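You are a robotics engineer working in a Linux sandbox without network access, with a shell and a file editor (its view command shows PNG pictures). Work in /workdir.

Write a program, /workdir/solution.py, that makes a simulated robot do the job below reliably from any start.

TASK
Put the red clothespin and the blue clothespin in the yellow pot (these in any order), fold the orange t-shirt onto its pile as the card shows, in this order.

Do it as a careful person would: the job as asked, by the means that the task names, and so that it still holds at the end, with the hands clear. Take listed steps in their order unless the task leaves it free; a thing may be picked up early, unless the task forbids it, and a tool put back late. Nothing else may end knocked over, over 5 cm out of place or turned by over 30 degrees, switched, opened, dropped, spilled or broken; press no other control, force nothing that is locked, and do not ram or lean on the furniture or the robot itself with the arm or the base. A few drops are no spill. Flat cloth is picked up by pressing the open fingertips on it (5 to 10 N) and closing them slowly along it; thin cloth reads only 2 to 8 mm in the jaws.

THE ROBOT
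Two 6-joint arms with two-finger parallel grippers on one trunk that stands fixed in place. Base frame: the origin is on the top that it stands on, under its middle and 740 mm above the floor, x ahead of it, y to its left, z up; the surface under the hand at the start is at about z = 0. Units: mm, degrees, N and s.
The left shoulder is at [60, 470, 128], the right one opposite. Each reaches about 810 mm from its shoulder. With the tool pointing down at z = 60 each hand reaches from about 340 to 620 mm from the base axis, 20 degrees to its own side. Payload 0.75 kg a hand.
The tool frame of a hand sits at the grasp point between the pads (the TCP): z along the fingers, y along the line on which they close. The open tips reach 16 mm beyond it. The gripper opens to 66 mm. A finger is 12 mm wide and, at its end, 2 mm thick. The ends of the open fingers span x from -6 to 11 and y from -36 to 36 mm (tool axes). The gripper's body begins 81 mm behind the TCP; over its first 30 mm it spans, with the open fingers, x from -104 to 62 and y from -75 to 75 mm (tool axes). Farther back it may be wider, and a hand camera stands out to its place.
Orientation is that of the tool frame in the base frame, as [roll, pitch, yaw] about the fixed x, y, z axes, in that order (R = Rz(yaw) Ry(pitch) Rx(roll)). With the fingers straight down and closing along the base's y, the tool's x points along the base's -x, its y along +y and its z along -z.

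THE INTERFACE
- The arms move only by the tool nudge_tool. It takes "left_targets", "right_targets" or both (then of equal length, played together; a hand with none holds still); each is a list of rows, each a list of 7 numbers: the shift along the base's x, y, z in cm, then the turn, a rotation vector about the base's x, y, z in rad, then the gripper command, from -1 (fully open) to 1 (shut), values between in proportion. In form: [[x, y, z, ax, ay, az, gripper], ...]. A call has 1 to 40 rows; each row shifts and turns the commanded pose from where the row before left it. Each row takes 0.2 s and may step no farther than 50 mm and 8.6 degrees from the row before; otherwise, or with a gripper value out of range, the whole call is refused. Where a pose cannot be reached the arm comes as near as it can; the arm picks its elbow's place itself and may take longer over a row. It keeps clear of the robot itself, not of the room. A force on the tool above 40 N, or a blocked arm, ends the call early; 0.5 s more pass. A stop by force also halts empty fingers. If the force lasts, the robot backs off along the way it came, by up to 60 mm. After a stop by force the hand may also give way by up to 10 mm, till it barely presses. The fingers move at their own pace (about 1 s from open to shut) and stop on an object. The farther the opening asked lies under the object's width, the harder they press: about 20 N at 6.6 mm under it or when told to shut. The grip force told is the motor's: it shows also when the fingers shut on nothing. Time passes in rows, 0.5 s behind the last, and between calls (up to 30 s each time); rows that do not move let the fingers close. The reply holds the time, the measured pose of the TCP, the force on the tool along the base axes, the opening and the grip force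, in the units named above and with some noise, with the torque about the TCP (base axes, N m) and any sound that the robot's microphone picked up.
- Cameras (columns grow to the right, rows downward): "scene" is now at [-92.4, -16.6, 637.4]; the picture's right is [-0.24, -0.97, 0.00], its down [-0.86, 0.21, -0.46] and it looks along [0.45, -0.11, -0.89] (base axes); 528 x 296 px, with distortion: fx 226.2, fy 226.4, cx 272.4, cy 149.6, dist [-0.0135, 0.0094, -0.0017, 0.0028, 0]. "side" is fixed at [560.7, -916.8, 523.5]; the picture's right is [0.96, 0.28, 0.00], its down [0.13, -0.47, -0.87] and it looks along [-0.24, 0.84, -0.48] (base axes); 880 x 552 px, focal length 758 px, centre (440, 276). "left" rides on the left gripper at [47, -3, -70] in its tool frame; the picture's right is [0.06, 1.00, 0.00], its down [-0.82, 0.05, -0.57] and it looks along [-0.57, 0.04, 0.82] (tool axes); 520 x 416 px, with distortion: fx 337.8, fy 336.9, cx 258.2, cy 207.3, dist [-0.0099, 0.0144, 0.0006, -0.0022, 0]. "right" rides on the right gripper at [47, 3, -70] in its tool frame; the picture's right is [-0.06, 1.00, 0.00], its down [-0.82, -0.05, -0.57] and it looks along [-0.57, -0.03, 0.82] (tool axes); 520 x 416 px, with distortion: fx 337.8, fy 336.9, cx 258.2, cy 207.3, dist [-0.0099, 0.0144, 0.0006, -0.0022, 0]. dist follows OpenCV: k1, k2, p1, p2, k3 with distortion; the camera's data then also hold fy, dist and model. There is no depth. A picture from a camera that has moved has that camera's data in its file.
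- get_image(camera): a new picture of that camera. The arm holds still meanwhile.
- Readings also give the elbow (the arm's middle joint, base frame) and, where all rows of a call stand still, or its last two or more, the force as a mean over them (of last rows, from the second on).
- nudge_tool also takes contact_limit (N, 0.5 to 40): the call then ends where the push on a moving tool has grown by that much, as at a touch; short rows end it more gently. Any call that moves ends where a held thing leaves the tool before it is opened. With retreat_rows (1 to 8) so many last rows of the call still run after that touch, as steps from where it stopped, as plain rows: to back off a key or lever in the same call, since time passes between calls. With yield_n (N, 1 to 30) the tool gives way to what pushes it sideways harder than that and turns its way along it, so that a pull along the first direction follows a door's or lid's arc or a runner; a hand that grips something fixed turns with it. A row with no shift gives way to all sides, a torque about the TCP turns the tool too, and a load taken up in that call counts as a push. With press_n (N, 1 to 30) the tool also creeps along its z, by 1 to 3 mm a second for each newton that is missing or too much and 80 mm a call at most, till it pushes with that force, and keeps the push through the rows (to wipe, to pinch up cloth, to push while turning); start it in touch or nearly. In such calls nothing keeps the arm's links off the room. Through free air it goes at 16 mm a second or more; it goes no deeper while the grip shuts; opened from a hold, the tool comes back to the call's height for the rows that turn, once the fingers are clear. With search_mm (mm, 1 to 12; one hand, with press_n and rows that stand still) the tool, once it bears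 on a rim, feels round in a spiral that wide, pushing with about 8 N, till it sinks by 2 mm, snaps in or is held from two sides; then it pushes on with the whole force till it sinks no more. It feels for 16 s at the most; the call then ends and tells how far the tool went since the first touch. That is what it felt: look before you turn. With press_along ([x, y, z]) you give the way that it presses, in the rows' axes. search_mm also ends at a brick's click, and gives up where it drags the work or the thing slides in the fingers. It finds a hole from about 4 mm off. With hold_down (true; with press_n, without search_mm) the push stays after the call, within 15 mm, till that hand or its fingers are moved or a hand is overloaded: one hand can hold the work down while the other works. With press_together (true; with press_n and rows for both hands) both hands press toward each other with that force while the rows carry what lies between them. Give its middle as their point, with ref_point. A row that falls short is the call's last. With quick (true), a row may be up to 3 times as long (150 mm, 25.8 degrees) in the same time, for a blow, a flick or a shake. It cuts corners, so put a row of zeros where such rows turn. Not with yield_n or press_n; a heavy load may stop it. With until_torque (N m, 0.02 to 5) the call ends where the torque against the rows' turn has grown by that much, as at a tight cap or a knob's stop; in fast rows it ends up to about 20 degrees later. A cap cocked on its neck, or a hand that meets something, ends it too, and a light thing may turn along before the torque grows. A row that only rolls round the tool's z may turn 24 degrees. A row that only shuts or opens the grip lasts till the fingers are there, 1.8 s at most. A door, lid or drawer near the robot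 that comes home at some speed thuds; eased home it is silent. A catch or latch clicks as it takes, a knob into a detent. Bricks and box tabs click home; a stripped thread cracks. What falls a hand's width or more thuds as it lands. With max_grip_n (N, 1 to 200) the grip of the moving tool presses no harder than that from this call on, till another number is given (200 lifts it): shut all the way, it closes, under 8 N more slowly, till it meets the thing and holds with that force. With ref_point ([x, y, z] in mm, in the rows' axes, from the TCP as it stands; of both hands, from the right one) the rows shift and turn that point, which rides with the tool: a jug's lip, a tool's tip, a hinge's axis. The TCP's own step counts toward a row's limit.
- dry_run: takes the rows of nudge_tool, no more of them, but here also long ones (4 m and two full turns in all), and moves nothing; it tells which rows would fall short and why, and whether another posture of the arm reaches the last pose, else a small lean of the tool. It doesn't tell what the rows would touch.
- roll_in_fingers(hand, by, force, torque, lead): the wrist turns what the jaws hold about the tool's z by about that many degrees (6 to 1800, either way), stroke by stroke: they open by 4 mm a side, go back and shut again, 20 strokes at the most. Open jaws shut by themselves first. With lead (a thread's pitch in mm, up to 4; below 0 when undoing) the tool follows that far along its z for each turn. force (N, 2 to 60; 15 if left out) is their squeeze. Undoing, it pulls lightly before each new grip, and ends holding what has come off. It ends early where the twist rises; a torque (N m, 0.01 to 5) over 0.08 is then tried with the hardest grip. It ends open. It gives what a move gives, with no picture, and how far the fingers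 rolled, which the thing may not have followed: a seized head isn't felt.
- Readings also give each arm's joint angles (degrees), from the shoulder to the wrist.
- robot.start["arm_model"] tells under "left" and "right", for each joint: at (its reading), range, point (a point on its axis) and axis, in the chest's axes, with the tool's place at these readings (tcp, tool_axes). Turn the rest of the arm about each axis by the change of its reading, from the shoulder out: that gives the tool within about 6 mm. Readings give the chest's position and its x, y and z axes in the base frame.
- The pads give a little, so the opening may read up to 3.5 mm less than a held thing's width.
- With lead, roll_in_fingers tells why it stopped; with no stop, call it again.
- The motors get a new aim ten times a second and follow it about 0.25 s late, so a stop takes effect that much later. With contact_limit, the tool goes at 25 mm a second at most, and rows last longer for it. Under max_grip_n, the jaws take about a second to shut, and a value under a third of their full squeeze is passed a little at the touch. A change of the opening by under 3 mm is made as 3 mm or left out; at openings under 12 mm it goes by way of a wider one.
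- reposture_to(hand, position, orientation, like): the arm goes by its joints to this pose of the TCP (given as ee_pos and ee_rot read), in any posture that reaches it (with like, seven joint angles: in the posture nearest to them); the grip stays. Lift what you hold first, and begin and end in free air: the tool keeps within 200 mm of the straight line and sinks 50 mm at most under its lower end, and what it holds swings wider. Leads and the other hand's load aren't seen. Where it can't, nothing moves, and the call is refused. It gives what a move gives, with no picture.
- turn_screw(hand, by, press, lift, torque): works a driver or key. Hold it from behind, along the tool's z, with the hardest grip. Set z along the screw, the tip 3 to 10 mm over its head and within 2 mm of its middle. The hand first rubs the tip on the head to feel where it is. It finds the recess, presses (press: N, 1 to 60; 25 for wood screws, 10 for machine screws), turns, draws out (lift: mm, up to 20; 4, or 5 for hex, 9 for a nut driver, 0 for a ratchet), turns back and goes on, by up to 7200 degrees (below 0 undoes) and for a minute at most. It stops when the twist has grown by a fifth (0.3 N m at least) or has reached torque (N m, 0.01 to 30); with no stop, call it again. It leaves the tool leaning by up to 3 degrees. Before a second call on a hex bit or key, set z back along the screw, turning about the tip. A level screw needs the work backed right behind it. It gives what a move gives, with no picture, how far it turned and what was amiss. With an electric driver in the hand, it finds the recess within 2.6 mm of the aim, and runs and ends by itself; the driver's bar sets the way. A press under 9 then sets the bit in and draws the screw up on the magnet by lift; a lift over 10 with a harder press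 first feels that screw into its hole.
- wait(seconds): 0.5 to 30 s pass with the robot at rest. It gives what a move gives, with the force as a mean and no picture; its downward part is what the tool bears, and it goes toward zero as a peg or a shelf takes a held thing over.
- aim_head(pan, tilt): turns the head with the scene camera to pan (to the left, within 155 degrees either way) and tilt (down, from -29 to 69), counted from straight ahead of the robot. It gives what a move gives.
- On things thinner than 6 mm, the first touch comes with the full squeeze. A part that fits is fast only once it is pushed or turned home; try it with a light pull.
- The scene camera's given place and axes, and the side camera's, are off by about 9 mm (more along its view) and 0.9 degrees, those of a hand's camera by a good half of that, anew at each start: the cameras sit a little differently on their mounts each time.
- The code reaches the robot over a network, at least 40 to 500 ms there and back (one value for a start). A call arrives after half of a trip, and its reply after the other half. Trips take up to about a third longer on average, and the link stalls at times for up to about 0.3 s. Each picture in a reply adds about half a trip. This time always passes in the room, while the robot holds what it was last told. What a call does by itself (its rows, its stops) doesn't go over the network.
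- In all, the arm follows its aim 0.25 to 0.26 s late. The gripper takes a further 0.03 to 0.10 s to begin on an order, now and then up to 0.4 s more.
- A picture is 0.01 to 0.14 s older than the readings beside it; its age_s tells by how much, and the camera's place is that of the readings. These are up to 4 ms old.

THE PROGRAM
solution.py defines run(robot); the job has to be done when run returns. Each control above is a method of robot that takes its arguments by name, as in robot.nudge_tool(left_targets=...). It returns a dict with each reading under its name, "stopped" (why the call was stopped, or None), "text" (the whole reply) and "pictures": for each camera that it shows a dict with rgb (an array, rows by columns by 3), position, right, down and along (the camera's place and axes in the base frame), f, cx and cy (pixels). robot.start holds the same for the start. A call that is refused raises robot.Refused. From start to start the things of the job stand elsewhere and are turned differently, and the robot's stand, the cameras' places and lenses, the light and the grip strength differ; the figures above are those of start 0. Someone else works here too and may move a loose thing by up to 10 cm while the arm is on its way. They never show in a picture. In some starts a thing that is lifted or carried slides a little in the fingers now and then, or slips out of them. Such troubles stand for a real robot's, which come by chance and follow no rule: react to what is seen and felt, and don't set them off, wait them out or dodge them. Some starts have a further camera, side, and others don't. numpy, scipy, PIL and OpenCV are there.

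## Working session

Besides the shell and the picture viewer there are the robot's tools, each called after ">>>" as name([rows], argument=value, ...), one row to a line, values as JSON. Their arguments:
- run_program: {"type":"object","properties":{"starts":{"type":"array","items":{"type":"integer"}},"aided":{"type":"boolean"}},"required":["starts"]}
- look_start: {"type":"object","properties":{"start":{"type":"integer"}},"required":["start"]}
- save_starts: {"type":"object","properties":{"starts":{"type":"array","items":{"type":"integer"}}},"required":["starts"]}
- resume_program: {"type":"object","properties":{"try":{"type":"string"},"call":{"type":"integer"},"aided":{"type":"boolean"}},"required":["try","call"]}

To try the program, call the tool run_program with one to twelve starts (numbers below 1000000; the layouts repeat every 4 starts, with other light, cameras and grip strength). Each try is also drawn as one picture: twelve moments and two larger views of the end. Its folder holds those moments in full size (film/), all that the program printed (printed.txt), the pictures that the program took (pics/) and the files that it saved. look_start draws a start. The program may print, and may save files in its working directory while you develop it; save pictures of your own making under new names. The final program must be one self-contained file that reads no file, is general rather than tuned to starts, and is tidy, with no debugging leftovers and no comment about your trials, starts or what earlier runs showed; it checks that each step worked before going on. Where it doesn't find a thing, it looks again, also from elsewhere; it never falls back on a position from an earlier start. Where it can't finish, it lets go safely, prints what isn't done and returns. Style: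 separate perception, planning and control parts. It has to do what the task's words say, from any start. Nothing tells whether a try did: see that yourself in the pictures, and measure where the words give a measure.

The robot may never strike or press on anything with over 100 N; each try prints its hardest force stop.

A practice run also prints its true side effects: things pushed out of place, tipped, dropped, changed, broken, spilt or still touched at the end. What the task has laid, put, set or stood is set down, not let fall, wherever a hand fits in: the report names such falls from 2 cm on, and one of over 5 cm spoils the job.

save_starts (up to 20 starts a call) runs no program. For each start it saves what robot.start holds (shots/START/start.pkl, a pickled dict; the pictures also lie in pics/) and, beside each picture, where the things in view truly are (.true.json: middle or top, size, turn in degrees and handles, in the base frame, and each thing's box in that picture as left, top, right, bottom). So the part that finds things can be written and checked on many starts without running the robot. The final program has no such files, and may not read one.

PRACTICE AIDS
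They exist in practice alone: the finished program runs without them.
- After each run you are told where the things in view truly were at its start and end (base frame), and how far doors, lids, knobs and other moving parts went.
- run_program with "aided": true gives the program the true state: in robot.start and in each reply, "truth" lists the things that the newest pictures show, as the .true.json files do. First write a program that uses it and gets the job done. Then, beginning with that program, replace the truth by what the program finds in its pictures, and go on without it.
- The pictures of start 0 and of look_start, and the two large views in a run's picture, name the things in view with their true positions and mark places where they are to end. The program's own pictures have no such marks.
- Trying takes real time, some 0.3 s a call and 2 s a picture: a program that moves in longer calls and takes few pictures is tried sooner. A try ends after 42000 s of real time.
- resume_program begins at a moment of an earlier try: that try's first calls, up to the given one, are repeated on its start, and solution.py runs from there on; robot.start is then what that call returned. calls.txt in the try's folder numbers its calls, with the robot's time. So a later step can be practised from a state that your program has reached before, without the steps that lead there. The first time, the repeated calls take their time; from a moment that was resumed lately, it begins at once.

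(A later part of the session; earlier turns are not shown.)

View /workdir/tmp/a.png

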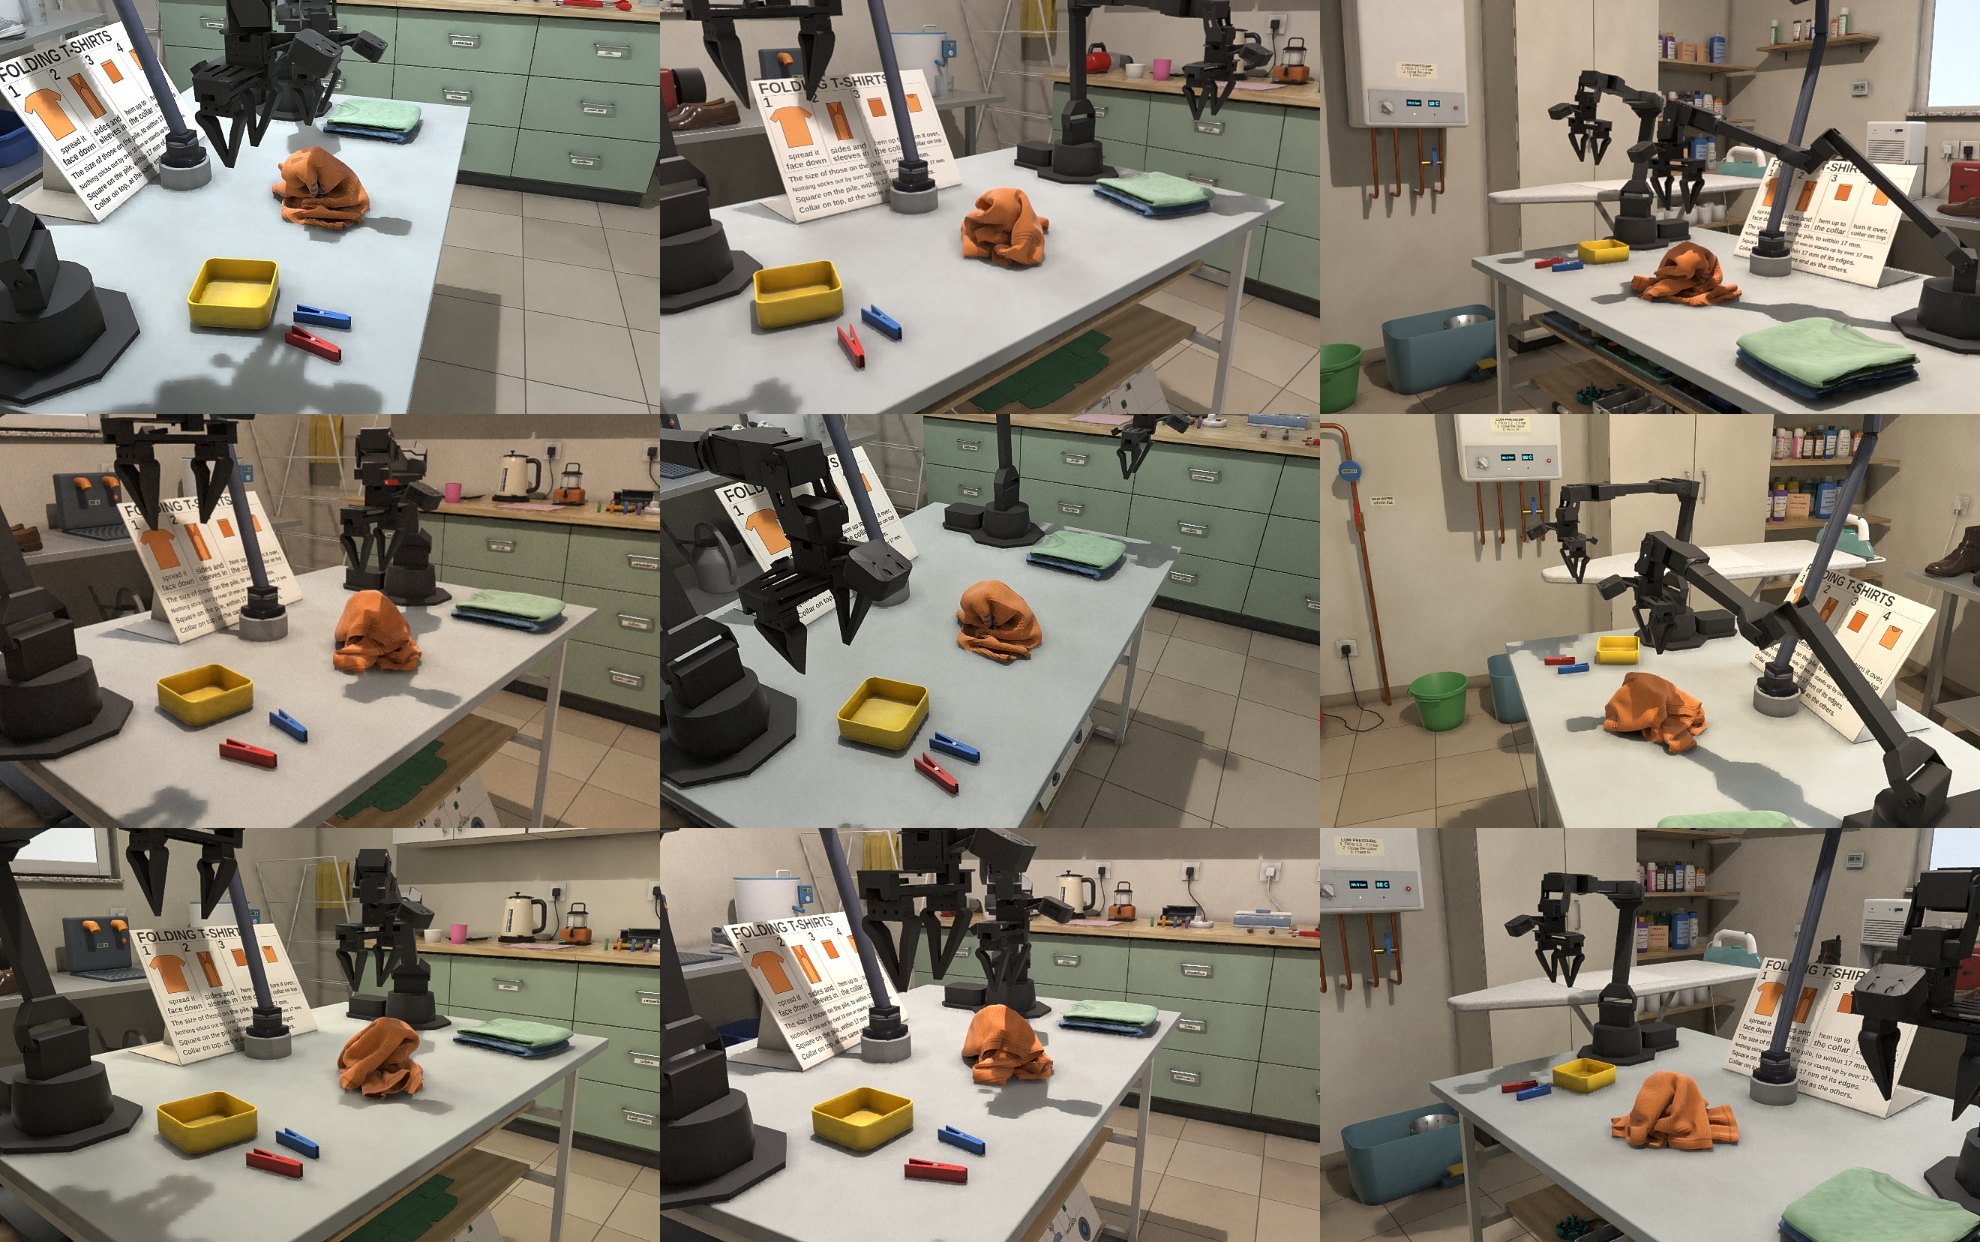

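```bash
cd /workdir; python3 -c "
import cv2,numpy as np,json
out=[]
for i in [0,1,2,6,8,10,11,13,15]:
    im=cv2.imread(f'shots/{i}/pics/000_side.png')
    if im is None: continue
    t=json.load(open(f'shots/{i}/pics/000_side.true.json'))
    b=[x for x in t['things'] if x['name']=='folding card']
    if not b or not b[0].get('box'): continue
    b=b[0]['box']
    c=im[max(0,b[1]):b[3],max(0,b[0]):b[2]]
    out.append(cv2.resize(c,(500,400),interpolation=cv2.INTER_CUBIC))
while len(out)<6: out.append(out[0]*0)
cv2.imwrite('tmp/a.png',np.vstack([np.hstack(out[i*3:i*3+3]) for i in range(2)]))
for i in range(5):
    t=json.load(open(f'shots/{i}/pics/000_scene.true.json'))
    for x in t['things']: 
        x.pop('box',0); print(i,list(x.values()))
import pickle,os
for i in range(20):
    d=pickle.load(open(f'shots/{i}/start.pkl','rb'));p=d['pictures']
    print(i,len(p),p['scene']['position'],p['scene']['f'],p['scene']['rgb'].shape,d['head pan, tilt'],p['left']['f'],p['left']['rgb'].shape)
"
```

```text
0 ['red clothespin', [393.0, -392.0, 9.0], [18.0, 78.0, 17.0], 75.0, 0, [0.0, 17.0]]
0 ['yellow pot', [259.0, -334.0, 4.0], [100.0, 100.0], 101.0]
0 ['blue clothespin', [389.0, -339.0, 9.0], [18.0, 78.0, 17.0], 91.0, 0, [0.0, 17.0]]
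0 ['orange t-shirt', [283.0, -14.0, 33.0], [[383.0, -65.0, 4.0], [233.0, 103.0, 9.0], [184.0, 39.0, 37.0], [343.0, -107.0, 12.0]], 114.0, [[362.0, -7.0, 1.0], [290.0, -19.0, 1.0], [232.0, 85.0, 1.0], [337.0, -90.0, 1.0]], 0.2, [197.0, 9.0, 5.0]]
0 ['pot', [259.0, -334.0, 20.0], [110.0, 110.0, 40.0], 101.0, 0, [0.0, 40.0]]
0 ['folding card', [-160.0, 5.0, 133.0], [420.0, 193.0, 265.0], 91.0, 0, [0.0, 265.0]]
1 ['red clothespin', [408.0, -382.0, 9.0], [18.0, 78.0, 17.0], 75.0, 0, [0.0, 17.0]]
1 ['yellow pot', [251.0, -377.0, 4.0], [100.0, 100.0], 71.0]
1 ['blue clothespin', [385.0, -325.0, 9.0], [18.0, 78.0, 17.0], 90.0, 0, [0.0, 17.0]]
1 ['orange t-shirt', [284.0, -12.0, 34.0], [[388.0, -27.0, 1.0], [289.0, 104.0, 8.0], [179.0, 19.0, 2.0], [284.0, -103.0, 7.0]], 113.0, [[278.0, -53.0, 1.0], [258.0, -3.0, 2.0], [277.0, 103.0, 1.0], [343.0, -50.0, 1.0]], 0.18, [276.0, 24.0, 44.0]]
1 ['folded green t-shirt', [318.0, 414.0, 31.0], [189.0, 229.0, 21.0], 73.0, 0, [21.0, 42.0]]
1 ['folded blue t-shirt', [308.0, 412.0, 10.0], [189.0, 229.0, 21.0], 70.0, 0, [-2.0, 22.0]]
1 ['pot', [251.0, -377.0, 20.0], [110.0, 110.0, 40.0], 71.0, 0, [0.0, 40.0]]
1 ['softener parts tray', [215.0, 440.0, -182.0], [260.0, 270.0, 16.0], 90.0, 0, [-190.0, -174.0]]
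2 ['red clothespin', [404.0, -373.0, 9.0], [18.0, 78.0, 17.0], 99.0, 0, [0.0, 17.0]]
2 ['yellow pot', [251.0, -357.0, 4.0], [100.0, 100.0], 81.0]
2 ['blue clothespin', [386.0, -312.0, 9.0], [18.0, 78.0, 17.0], 82.0, 0, [0.0, 17.0]]
2 ['orange t-shirt', [287.0, 14.0, 33.0], [[386.0, -39.0, 37.0], [227.0, 107.0, 12.0], [187.0, 65.0, 4.0], [337.0, -103.0, 9.0]], 114.0, [[208.0, 7.0, 1.0], [280.0, 19.0, 1.0], [338.0, -85.0, 1.0], [233.0, 90.0, 1.0]], 0.2, [373.0, -9.0, 5.0]]
2 ['pot', [251.0, -357.0, 20.0], [110.0, 110.0, 40.0], 81.0, 0, [0.0, 40.0]]
2 ['filter tube', [310.0, 72.0, -162.0], [16.0, 16.0, 48.0], 90.0, 0, [-186.0, -138.0]]
2 ['blue handle', [287.0, -80.0, -170.0], [40.0, 40.0, 31.0], 90.0, 0, [-186.0, -155.0]]
2 ['blue index cap', [315.0, -22.0, -180.0], [24.0, 24.0, 11.0], 90.0, 0, [-186.0, -175.0]]
2 ['red handle', [287.0, -160.0, -170.0], [40.0, 40.0, 31.0], 90.0, 0, [-186.0, -155.0]]
2 ['trim tray', [215.0, -120.0, -183.0], [260.0, 270.0, 13.0], 90.0, 0, [-190.0, -177.0]]
2 ['blue tank lid', [257.0, 152.0, -174.0], [54.0, 130.0, 23.0], 90.0, 0, [-186.0, -163.0]]
2 ['red index cap', [315.0, -218.0, -180.0], [24.0, 24.0, 11.0], 90.0, 0, [-186.0, -175.0]]
2 ['detergent parts tray', [215.0, 160.0, -183.0], [260.0, 270.0, 13.0], 90.0, 0, [-190.0, -177.0]]
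2 ['blue tank', [250.0, 238.0, -156.0], [54.0, 145.0, 60.0], 90.0, 0, [-186.0, -126.0]]
2 ['inlet cap', [300.0, -375.0, -175.0], [28.0, 28.0, 21.0], 90.0, 0, [-186.0, -165.0]]
2 ['inlet cap', [300.0, -313.0, -175.0], [28.0, 28.0, 21.0], 90.0, 0, [-186.0, -165.0]]
3 ['red clothespin', [345.0, -358.0, 9.0], [18.0, 78.0, 17.0], 103.0, 0, [0.0, 17.0]]
3 ['yellow pot', [180.0, -294.0, 4.0], [100.0, 100.0], 83.0]
3 ['blue clothespin', [332.0, -272.0, 9.0], [18.0, 78.0, 17.0], 76.0, 0, [0.0, 17.0]]
3 ['orange t-shirt', [236.0, 62.0, 34.0], [[341.0, 31.0, 2.0], [236.0, 153.0, 7.0], [132.0, 77.0, 1.0], [231.0, -54.0, 8.0]], 113.0, [[242.0, 103.0, 1.0], [262.0, 53.0, 2.0], [243.0, -53.0, 1.0], [177.0, 99.0, 1.0]], 0.18, [244.0, 26.0, 44.0]]
3 ['pot', [180.0, -294.0, 20.0], [110.0, 110.0, 40.0], 83.0, 0, [0.0, 40.0]]
4 ['red clothespin', [393.0, -392.0, 9.0], [18.0, 78.0, 17.0], 75.0, 0, [0.0, 17.0]]
4 ['yellow pot', [259.0, -334.0, 4.0], [100.0, 100.0], 101.0]
4 ['blue clothespin', [389.0, -338.0, 9.0], [18.0, 78.0, 17.0], 91.0, 0, [0.0, 17.0]]
4 ['orange t-shirt', [283.0, -14.0, 33.0], [[383.0, -65.0, 4.0], [233.0, 103.0, 9.0], [184.0, 39.0, 37.0], [343.0, -107.0, 12.0]], 114.0, [[362.0, -7.0, 1.0], [290.0, -19.0, 1.0], [232.0, 85.0, 1.0], [337.0, -90.0, 1.0]], 0.2, [197.0, 9.0, 5.0]]
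4 ['folded green t-shirt', [298.0, 400.0, 31.0], [189.0, 229.0, 21.0], 88.0, 0, [21.0, 42.0]]
4 ['folded blue t-shirt', [288.0, 399.0, 10.0], [189.0, 229.0, 21.0], 85.0, 0, [-2.0, 22.0]]
4 ['pot', [259.0, -334.0, 20.0], [110.0, 110.0, 40.0], 101.0, 0, [0.0, 40.0]]
0 4 [-92.4 -16.6 637.4] 226.2 (296, 528, 3) [-13.8, 62.5] 337.8 (416, 520, 3)
1 4 [-99.  -29.  635.6] 241.7 (296, 528, 3) [-25.5, 64.0] 337.8 (416, 520, 3)
2 4 [-81.1 -28.  652.4] 197.8 (296, 528, 3) [-19.5, 51.3] 337.8 (416, 520, 3)
3 4 [-9.040e+01  5.000e-01  6.374e+02] 204.3 (296, 528, 3) [0.4, 62.5] 337.8 (416, 520, 3)
4 4 [-98.4 -21.3 633.7] 219.7 (296, 528, 3) [-19.1, 65.6] 337.8 (416, 520, 3)
5 4 [-98.8 -37.8 639.5] 236.8 (296, 528, 3) [-31.7, 60.8] 337.8 (416, 520, 3)
6 4 [-77.5 -12.8 652.1] 230.2 (296, 528, 3) [-8.9, 51.5] 337.8 (416, 520, 3)
7 4 [-85.2 -23.6 646. ] 219.7 (296, 528, 3) [-17.6, 55.8] 337.8 (416, 520, 3)
8 4 [-95.3 -20.5 635.8] 205.5 (296, 528, 3) [-17.6, 63.8] 337.8 (416, 520, 3)
9 4 [-101.   -37.2  637.6] 256.4 (296, 528, 3) [-32.2, 62.4] 337.8 (416, 520, 3)
10 4 [-88.5 -15.1 640.5] 189.4 (296, 528, 3) [-11.9, 59.9] 337.8 (416, 520, 3)
11 4 [-88.4   1.9 639.2] 219.4 (296, 528, 3) [1.5, 61.1] 337.8 (416, 520, 3)
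12 4 [-83.    4.2 644.6] 205.7 (296, 528, 3) [3.1, 56.9] 337.8 (416, 520, 3)
13 4 [-90.7  -1.6 637.1] 213.7 (296, 528, 3) [-1.3, 62.7] 337.8 (416, 520, 3)
14 4 [-89.5 -41.8 650.1] 249.9 (296, 528, 3) [-30.6, 52.9] 337.8 (416, 520, 3)
15 4 [-102.4  -35.3  635.6] 195.1 (296, 528, 3) [-31.5, 64.0] 337.8 (416, 520, 3)
16 4 [-85.2 -13.7 643.3] 210.8 (296, 528, 3) [-10.4, 57.8] 337.8 (416, 520, 3)
17 4 [-103.6  -39.9  636.3] 202.7 (296, 528, 3) [-35.2, 63.1] 337.8 (416, 520, 3)
18 4 [-99.  -29.8 635.8] 238.5 (296, 528, 3) [-26.0, 63.8] 337.8 (416, 520, 3)
19 4 [-90.9   5.4 637.1] 255.3 (296, 528, 3) [4.5, 62.7] 337.8 (416, 520, 3)
```

View /workdir/tmp/a.png

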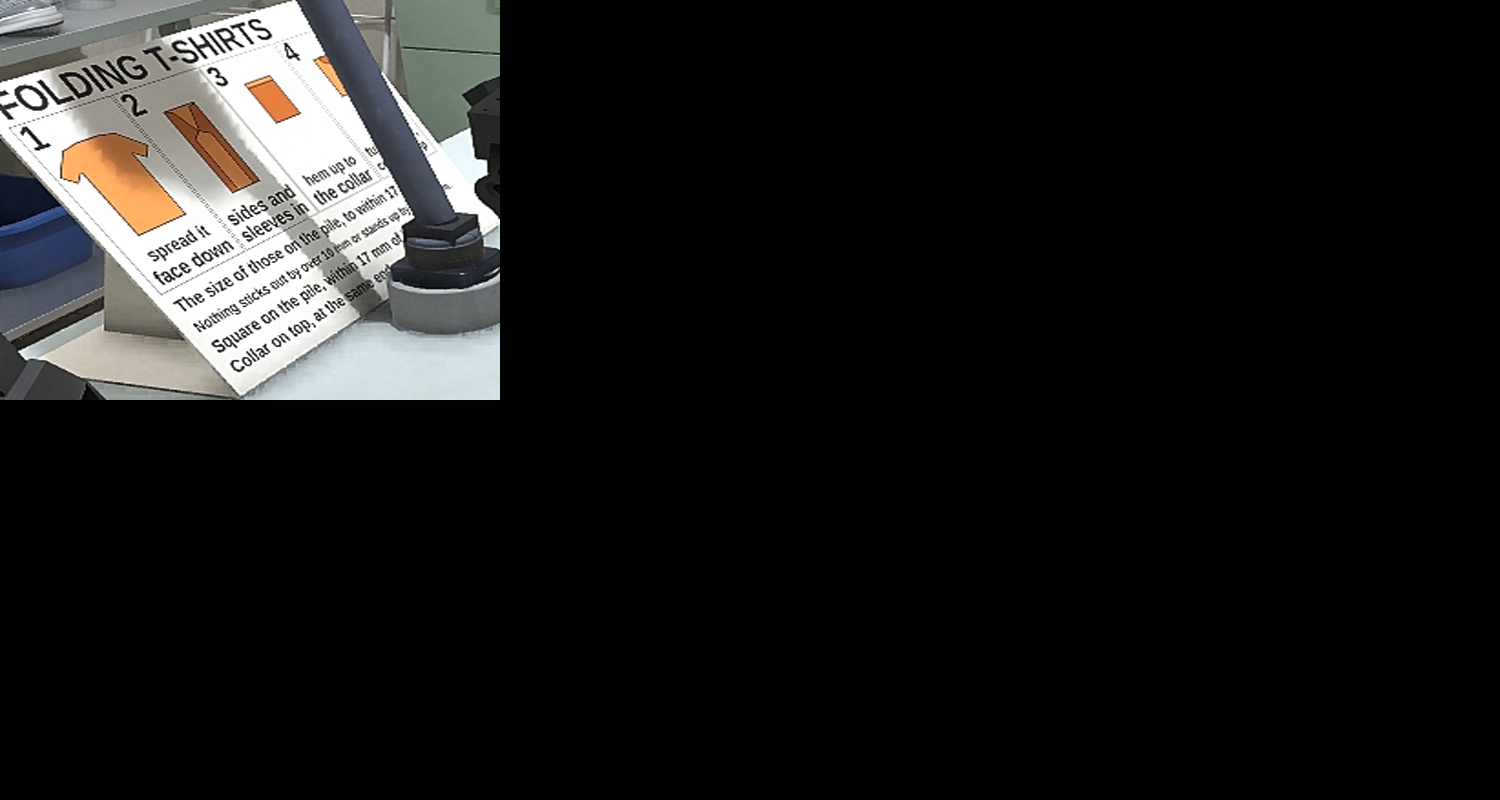

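```bash
cd /workdir; which gcc g++ cc clang rustc; pip list 2>/dev/null | head -50; free -g; lscpu | egrep "Model name|Flags" | cut -c1-600; df -h /workdir | tail -1
cat > solution.py <<'EOF'
import time, numpy as np, os, sys
def run(robot):
    print(os.getcwd(), sys.version, os.cpu_count())
    print([k for k in dir(robot) if not k.startswith('_')])
    def T(name, **kw):
        t=time.time(); r=getattr(robot,name)(**kw)
        print(name, 'real %.1f'%(time.time()-t), 'sim', r.get('time_s'), list(r.get('pictures',{})), r.get('stopped'), r.get('left_ee_pos'), r.get('right_ee_pos'), r.get('left_ft_force'))
        return r
    r=T('nudge_tool', left_targets=[[0.5,4,2,0,0,0,-1]]*10, right_targets=[[0,-1,1,0,0,0,-1]]*10)
    print(r['text'])
    r=T('aim_head', pan=0, tilt=62)
    print(r['text'])
    r=T('get_image', camera='scene')
    print(r['text'])
    r=T('dry_run', left_targets=[[0,-30,30,0,0,0,-1],[0,0,30,0,0,0,-1]])
    print(r)
    r=T('wait', seconds=5)
    r=T('aim_head', pan=150, tilt=69)
    r=T('get_image', camera='scene')
EOF
```

```text
               total        used        free      shared  buff/cache   available
Mem:               3           0           3           0           0           3
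Swap:              0           0           0
/dev/vda        252G  1.5G   80G   2% /which: no gcc in (/usr/local/sbin:/usr/local/bin:/usr/sbin:/usr/bin:/sbin:/bin)
which: no g++ in (/usr/local/sbin:/usr/local/bin:/usr/sbin:/usr/bin:/sbin:/bin)
which: no cc in (/usr/local/sbin:/usr/local/bin:/usr/sbin:/usr/bin:/sbin:/bin)
which: no clang in (/usr/local/sbin:/usr/local/bin:/usr/sbin:/usr/bin:/sbin:/bin)
which: no rustc in (/usr/local/sbin:/usr/local/bin:/usr/sbin:/usr/bin:/sbin:/bin)
bash: lscpu: command not found
```

>>> run_program(starts=[0], aided=true)

```text
start 0: the program ran to its end; ended at 13 s after 7 calls; force stops 0; side effects: none; picture: runs/003_start0/film.png
truly, at the start (base frame, mm): red clothespin middle [393.0, -392.0, 9.0], turned 75.0 degrees; yellow pot top [259.0, -334.0, 4.0], turned 101.0 degrees; blue clothespin middle [389.0, -339.0, 9.0], turned 91.0 degrees; orange t-shirt middle [283.0, -14.0, 33.0], its own corners (two of the hem, then the upper outer ends) [[362.0, -7.0, 1.0], [290.0, -19.0, 1.0], [232.0, 85.0, 1.0], [337.0, -90.0, 1.0]], the middle of its top edge [197.0, 9.0, 5.0], 20% lying open; pot middle [259.0, -334.0, 20.0], turned 101.0 degrees; folding card middle [-160.0, 5.0, 133.0], turned 91.0 degrees
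truly, at the end (base frame, mm): red clothespin middle [393.0, -392.0, 9.0], turned 75.0 degrees; yellow pot top [259.0, -334.0, 4.0], turned 101.0 degrees; blue clothespin middle [389.0, -339.0, 9.0], turned 91.0 degrees; orange t-shirt middle [283.0, -14.0, 33.0], its own corners (two of the hem, then the upper outer ends) [[362.0, -7.0, 1.0], [290.0, -19.0, 1.0], [232.0, 85.0, 1.0], [337.0, -90.0, 1.0]], the middle of its top edge [197.0, 9.0, 5.0], 20% lying open; pot middle [259.0, -334.0, 20.0], turned 101.0 degrees; folded green t-shirt middle [298.0, 400.0, 31.0], turned 88.0 degrees; folded blue t-shirt middle [288.0, 399.0, 10.0], turned 85.0 degrees
.1, 0.8, -4.1]
left_ft_torque: [-0.01, -0.02, 0.11]
left_finger_gap: 65.9
left_gripper_force: 0.0
left_joint angles: [18.2, -2.6, 0.0, 60.5, 0.2, 123.7, 17.9]
left_elbow: [103.0, 456.1, 430.2]
right_ee_pos: [292.6, -441.7, 352.6]
right_ee_rot: [-179.9, -1.3, -179.9]
right_ft_force: [-5.2, -0.1, -7.5]
right_ft_torque: [0.07, -0.08, -0.09]
right_finger_gap: 65.9
right_gripper_force: 0.1
right_joint angles: [6.9, -18.0, 0.0, 84.3, 0.1, 115.0, 6.8]
right_elbow: [24.0, -474.1, 432.0]
chest position: [-0.0, -0.1, 128.0]
chest axes: [[1.0, 0.0, 0.0], [0.0, 1.0, 0.0], [0.0, 0.0, 1.0]]
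head pan, tilt: [-0.1, 62.1]
get_image real 1.2 sim None ['scene'] None None None None
taken
dry_run real 1.0 sim None [] None None None None
{'stopped': None, 'text': 'left hand would fall short: row 1, 2 (row 1: joint 5 at its end (1 is at the shoulder); short by 413.0 mm and 0.0 degrees; no clear posture reaches the last pose from here)', 'left hand would fall short': 'row 1, 2 (row 1: joint 5 at its end (1 is at the shoulder); short by 413.0 mm and 0.0 degrees; no clear posture reaches the last pose from here)', 'truth': [{'name': 'red clothespin', 'centre': [393.0, -392.0, 9.0], 'size': [18.0, 78.0, 17.0], 'yaw': 75.0, 'tilt': 0, 'foot_top_z': [0.0, 17.0]}, {'name': 'yellow pot', 'top': [259.0, -334.0, 4.0], 'size': [100.0, 100.0], 'yaw': 101.0}, {'name': 'blue clothespin', 'centre': [389.0, -339.0, 9.0], 'size': [18.0, 78.0, 17.0], 'yaw': 91.0, 'tilt': 0, 'foot_top_z': [0.0, 17.0]}, {'name': 'orange t-shirt', 'centre': [283.0, -14.0, 33.0], 'corners': [[383.0, -65.0, 4.0], [233.0, 103.0, 9.0], [184.0, 39.0, 37.0], [343.0, -107.0, 12.0]], 'top_z': 114.0, 'own_corners': [[362.0, -7.0, 1.0], [290.0, -19.0, 1.0], [232.0, 85.0, 1.0], [337.0, -90.0, 1.0]], 'lies_open': 0.2, 'neck': [197.0, 9.0, 5.0]}, {'name': 'pot', 'centre': [259.0, -334.0, 20.0], 'size': [110.0, 110.0, 40.0], 'yaw': 101.0, 'tilt': 0, 'foot_top_z': [0.0, 40.0]}, {'name': 'folded green t-shirt', 'centre': [298.0, 400.0, 31.0], 'size': [189.0, 229.0, 21.0], 'yaw': 88.0, 'tilt': 0, 'foot_top_z': [21.0, 42.0]}, {'name': 'folded blue t-shirt', 'centre': [288.0, 399.0, 10.0], 'size': [189.0, 229.0, 21.0], 'yaw': 85.0, 'tilt': 0, 'foot_top_z': [-2.0, 22.0]}], 'pictures': {}}
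wait real 14.8 sim 9.8 [] None [339.5, 377.4, 391.4] [292.8, -441.9, 353.2] [0.0, -0.5, -2.6]
aim_head real 8.0 sim 12.7 [] None [339.5, 377.4, 391.7] [293.0, -442.0, 353.5] [-0.1, -1.1, -2.5]
get_image real 1.4 sim None ['scene'] None None None None
```

View /workdir/runs/003_start0/film.png

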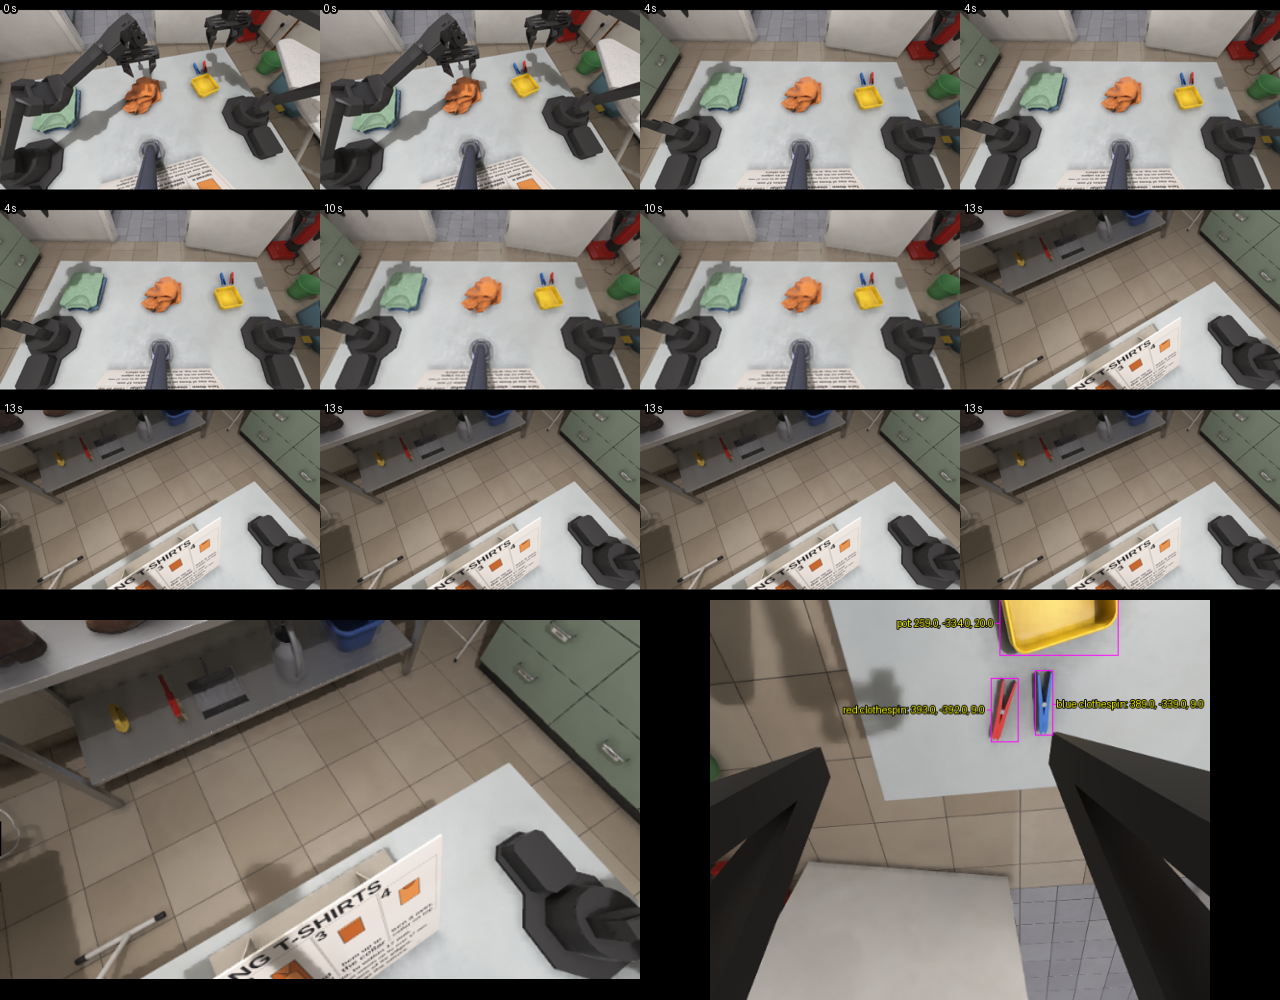

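```bash
mkdir -p /workdir/src /workdir/exp; cd /workdir; cat > src/lib0.py <<'EOF'
import time, math, json, pickle
import numpy as np, cv2
from scipy.spatial.transform import Rotation as Rot

SH = {'left': np.array([60., 470., 128.]), 'right': np.array([60., -470., 128.])}
DOWN = np.diag([-1., 1., -1.])
def rz(a): return Rot.from_euler('z', a, degrees=True).as_matrix()
def unit(v): v=np.asarray(v,float); return v/np.linalg.norm(v)
def ori(yaw=0., lean=0., toward=0.):
    """fingers down, turned by yaw; then tips lean by `lean` deg toward the compass direction `toward`"""
    t = math.radians(toward)
    ax = np.array([math.sin(t), -math.cos(t), 0.])
    return Rot.from_rotvec(ax*math.radians(lean)).as_matrix() @ rz(yaw) @ DOWN
def azim(hand, p):
    d = np.asarray(p[:2])-SH[hand][:2]
    return math.degrees(math.atan2(d[1], d[0]))
def ik(hand, p, R):
    w = np.asarray(p,float)-200*R[:,2]-SH[hand]
    r = math.hypot(w[0], w[1]); az = math.atan2(w[1], w[0]); d = math.hypot(r, w[2])
    if d > 600 or d < 120: return None
    a = math.acos((306**2+d*d-300**2)/(2*306*d)); b = math.acos((300**2+d*d-306**2)/(2*300*d))
    line = math.atan2(r, w[2])
    j2 = math.degrees(line-a)-11.3; fa = line+b; j4 = math.degrees(fa)-j2
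    f = np.array([math.sin(fa)*math.cos(az), math.sin(fa)*math.sin(az), math.cos(fa)])
    n = np.array([-math.sin(az), math.cos(az), 0]); dn = np.cross(n, f)
    z = R[:,2]
    j6 = math.degrees(math.acos(np.clip(f@z,-1,1)))
    j5 = math.degrees(math.atan2(z@n, z@dn))
    return math.degrees(az), j2, j4, j5, j6
def ok(hand,p,R):
    q=ik(hand,p,R)
    return q is not None and -100<q[1]<68 and 15<q[2]<172 and 12<q[4]<122
def reach_ori(hand,p,yaw=0.,minlean=0.):
    az=azim(hand,p)
    for lean in np.arange(minlean,125,2.):
        R=ori(yaw,lean,az)
        if ok(hand,p,R): return R
    return None

class Bot:
    def __init__(s, robot):
        s.r = robot; s.last = robot.start; s.t0=time.time(); s.n=0
        s.p={}; s.R={}; s.g={}
        s.truth=robot.start.get('truth')
        for h in SH:
            s.sync(h); s.g[h] = -1. if robot.start[h+'_finger_gap']>40 else 1.
    def pos(s,h): return np.array(s.last[h+'_ee_pos'],float)
    def rot(s,h): return Rot.from_euler('xyz', s.last[h+'_ee_rot'], degrees=True).as_matrix()
    def gap(s,h): return s.last[h+'_finger_gap']
    def sync(s,h): s.p[h]=s.pos(h); s.R[h]=s.rot(h)
    def call(s,name,**kw):
        r=getattr(s.r,name)(**kw); s.n+=1
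        if 'left_ee_pos' in r: s.last=r
        if r.get('truth'): s.truth=r['truth']
        return r
    def show(s,tag,hands=('left','right')):
        o='%s #%d t=%.1f real=%.0f'%(tag,s.n,s.last['time_s'],time.time()-s.t0)
        for h in hands:
            o+=' | %s %s err%s F%s gap %.1f'%(h[0],s.pos(h).round(0),(s.pos(h)-s.p[h]).round(1),np.round(s.last[h+'_ft_force']),s.gap(h))
        print(o, s.last.get('stopped') or '', flush=True)
    def shirt(s):
        for t in s.truth or []:
            if t['name']=='orange t-shirt': return t
    def pic(s,*cams):
        out=[s.call('get_image',camera=c)['pictures'][c] for c in cams]
        return out[0] if len(out)==1 else out
    def go(s, left=None, right=None, speed=200., turn=40., hold=0, **kw):
        """each: list of waypoints (p,R,g); None entries keep the value. Both lists equally long."""
        way={h:w for h,w in (('left',left),('right',right)) if w is not None}
        way={h:([w] if isinstance(w,tuple) else w) for h,w in way.items()}
        cur={h:(s.p[h].copy(),s.R[h].copy(),s.g[h]) for h in way}
        rows={h:[] for h in way}; states={h:[] for h in way}
        for i in range(len(next(iter(way.values())))):
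            nxt={}; n=1
            for h in way:
                p,R,g=way[h][i]; c=cur[h]
                nxt[h]=(c[0] if p is None else np.array(p,float), c[1] if R is None else R, c[2] if g is None else g)
                ang=Rot.from_matrix(nxt[h][1]@c[1].T).magnitude()
                n=max(n,math.ceil(np.linalg.norm(nxt[h][0]-c[0])/(speed*.2)-1e-6),math.ceil(math.degrees(ang)/(turn*.2)-1e-6))
            for h in way:
                c=cur[h]; d=(nxt[h][0]-c[0])/n; rv=Rot.from_matrix(nxt[h][1]@c[1].T).as_rotvec()/n
                for k in range(1,n+1):
                    rows[h].append([*(d/10),*rv,nxt[h][2]])
                    states[h].append((c[0]+d*k,Rot.from_rotvec(rv*k).as_matrix()@c[1],nxt[h][2]))
            cur=nxt
        for h in way:
            rows[h]+=[[0,0,0,0,0,0,cur[h][2]]]*hold; states[h]+=[cur[h]]*hold
        return s.play(rows,states,**kw)
    def play(s,rows,states,**kw):
        N=len(next(iter(rows.values())))
        for a in range(0,N,40):
            r=s.call('nudge_tool',**{h+'_targets':[[float(x) for x in q] for q in rows[h][a:a+40]] for h in rows},**kw)
            for h in rows:
                s.p[h],s.R[h],s.g[h]=states[h][min(a+40,N)-1]
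            if r['stopped'] or 'press_n' in kw:
                for h in rows: s.sync(h)
            if r['stopped']:
                break
        return r
    def grip(s,hold=1,**g):
        return s.go(**{h:(None,None,v) for h,v in g.items()},hold=hold)
    def line(s,h,p,yaw=0,minlean=0,n=6,g=None):
        a=s.p[h]; out=[]
        for k in range(1,n+1):
            q=a+(np.array(p,float)-a)*k/n
            out.append((q,reach_ori(h,q,yaw,minlean),g))
        return out
EOF
cat > exp/e1.py <<'EOF'
def run(robot):
    b=Bot(robot)
    b.call('aim_head',pan=0,tilt=55)
    c=np.array(b.shirt()['centre'])
    b.go(left=((c[0],c[1],190),ori(-45),-1), right=((300,-400,330),ori(0),-1)); b.show('above')
    b.go(left=((c[0],c[1],60),None,-1),speed=100); b.show('down')
    b.pic('left','side')
    b.grip(left=1); b.show('grip')
    b.go(left=b.line('left',(300,60,600),yaw=-55)); b.show('lift')
    b.pic('scene','side','left'); print(b.shirt())
    b.call('aim_head',pan=0,tilt=35)
    b.pic('scene')
    b.go(right=((300,-330,330),ori(90,60,90),-1)); b.show('rightlook')
    b.pic('right','side')
    b.go(right=((300,-400,330),ori(0),-1))
    b.go(left=b.line('left',(300,-60,480),yaw=-65)); b.show('l1')
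    b.go(left=b.line('left',(280,230,40),yaw=-55,n=10)); b.show('l2')
    b.grip(left=-1)
    b.go(left=b.line('left',(300,400,300),yaw=0)); b.show('l3')
    b.call('aim_head',pan=0,tilt=55)
    b.pic('scene','side'); print(b.shirt())
EOF
cat > mk.sh <<'EOF'
#!/bin/bash
cat "$@" > /workdir/solution.py; python3 -m py_compile /workdir/solution.py; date
EOF
chmod +x mk.sh; ./mk.sh src/lib0.py exp/e1.py
cat > mont.py <<'EOF'
import sys,glob,cv2,numpy as np,os
# mont.py out cols width files...
out,cols,w=sys.argv[1],int(sys.argv[2]),int(sys.argv[3])
ims=[]
for f in sys.argv[4:]:
    im=cv2.imread(f); h=int(im.shape[0]*w/im.shape[1]); im=cv2.resize(im,(w,h),interpolation=cv2.INTER_AREA if w<im.shape[1] else cv2.INTER_CUBIC)
    p=f.split('/'); lab=(p[1][:3]+p[1][9:]+' ' if p[0]=='runs' else '')+os.path.basename(f)[:-4]
    cv2.putText(im,lab,(3,13),0,0.45,(0,0,0),3);cv2.putText(im,lab,(3,13),0,0.45,(0,255,255),1); ims.append(im)
rows=[]
for i in range(0,len(ims),cols):
    r=ims[i:i+cols]; H=max(x.shape[0] for x in r)
    r=[np.vstack([x,np.zeros((H-x.shape[0],w,3),np.uint8)]) for x in r]+[np.zeros((H,w,3),np.uint8)]*(cols-len(r))
    rows.append(np.hstack(r))
cv2.imwrite(out,np.vstack(rows))
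EOF
```

```text
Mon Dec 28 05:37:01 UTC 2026
```

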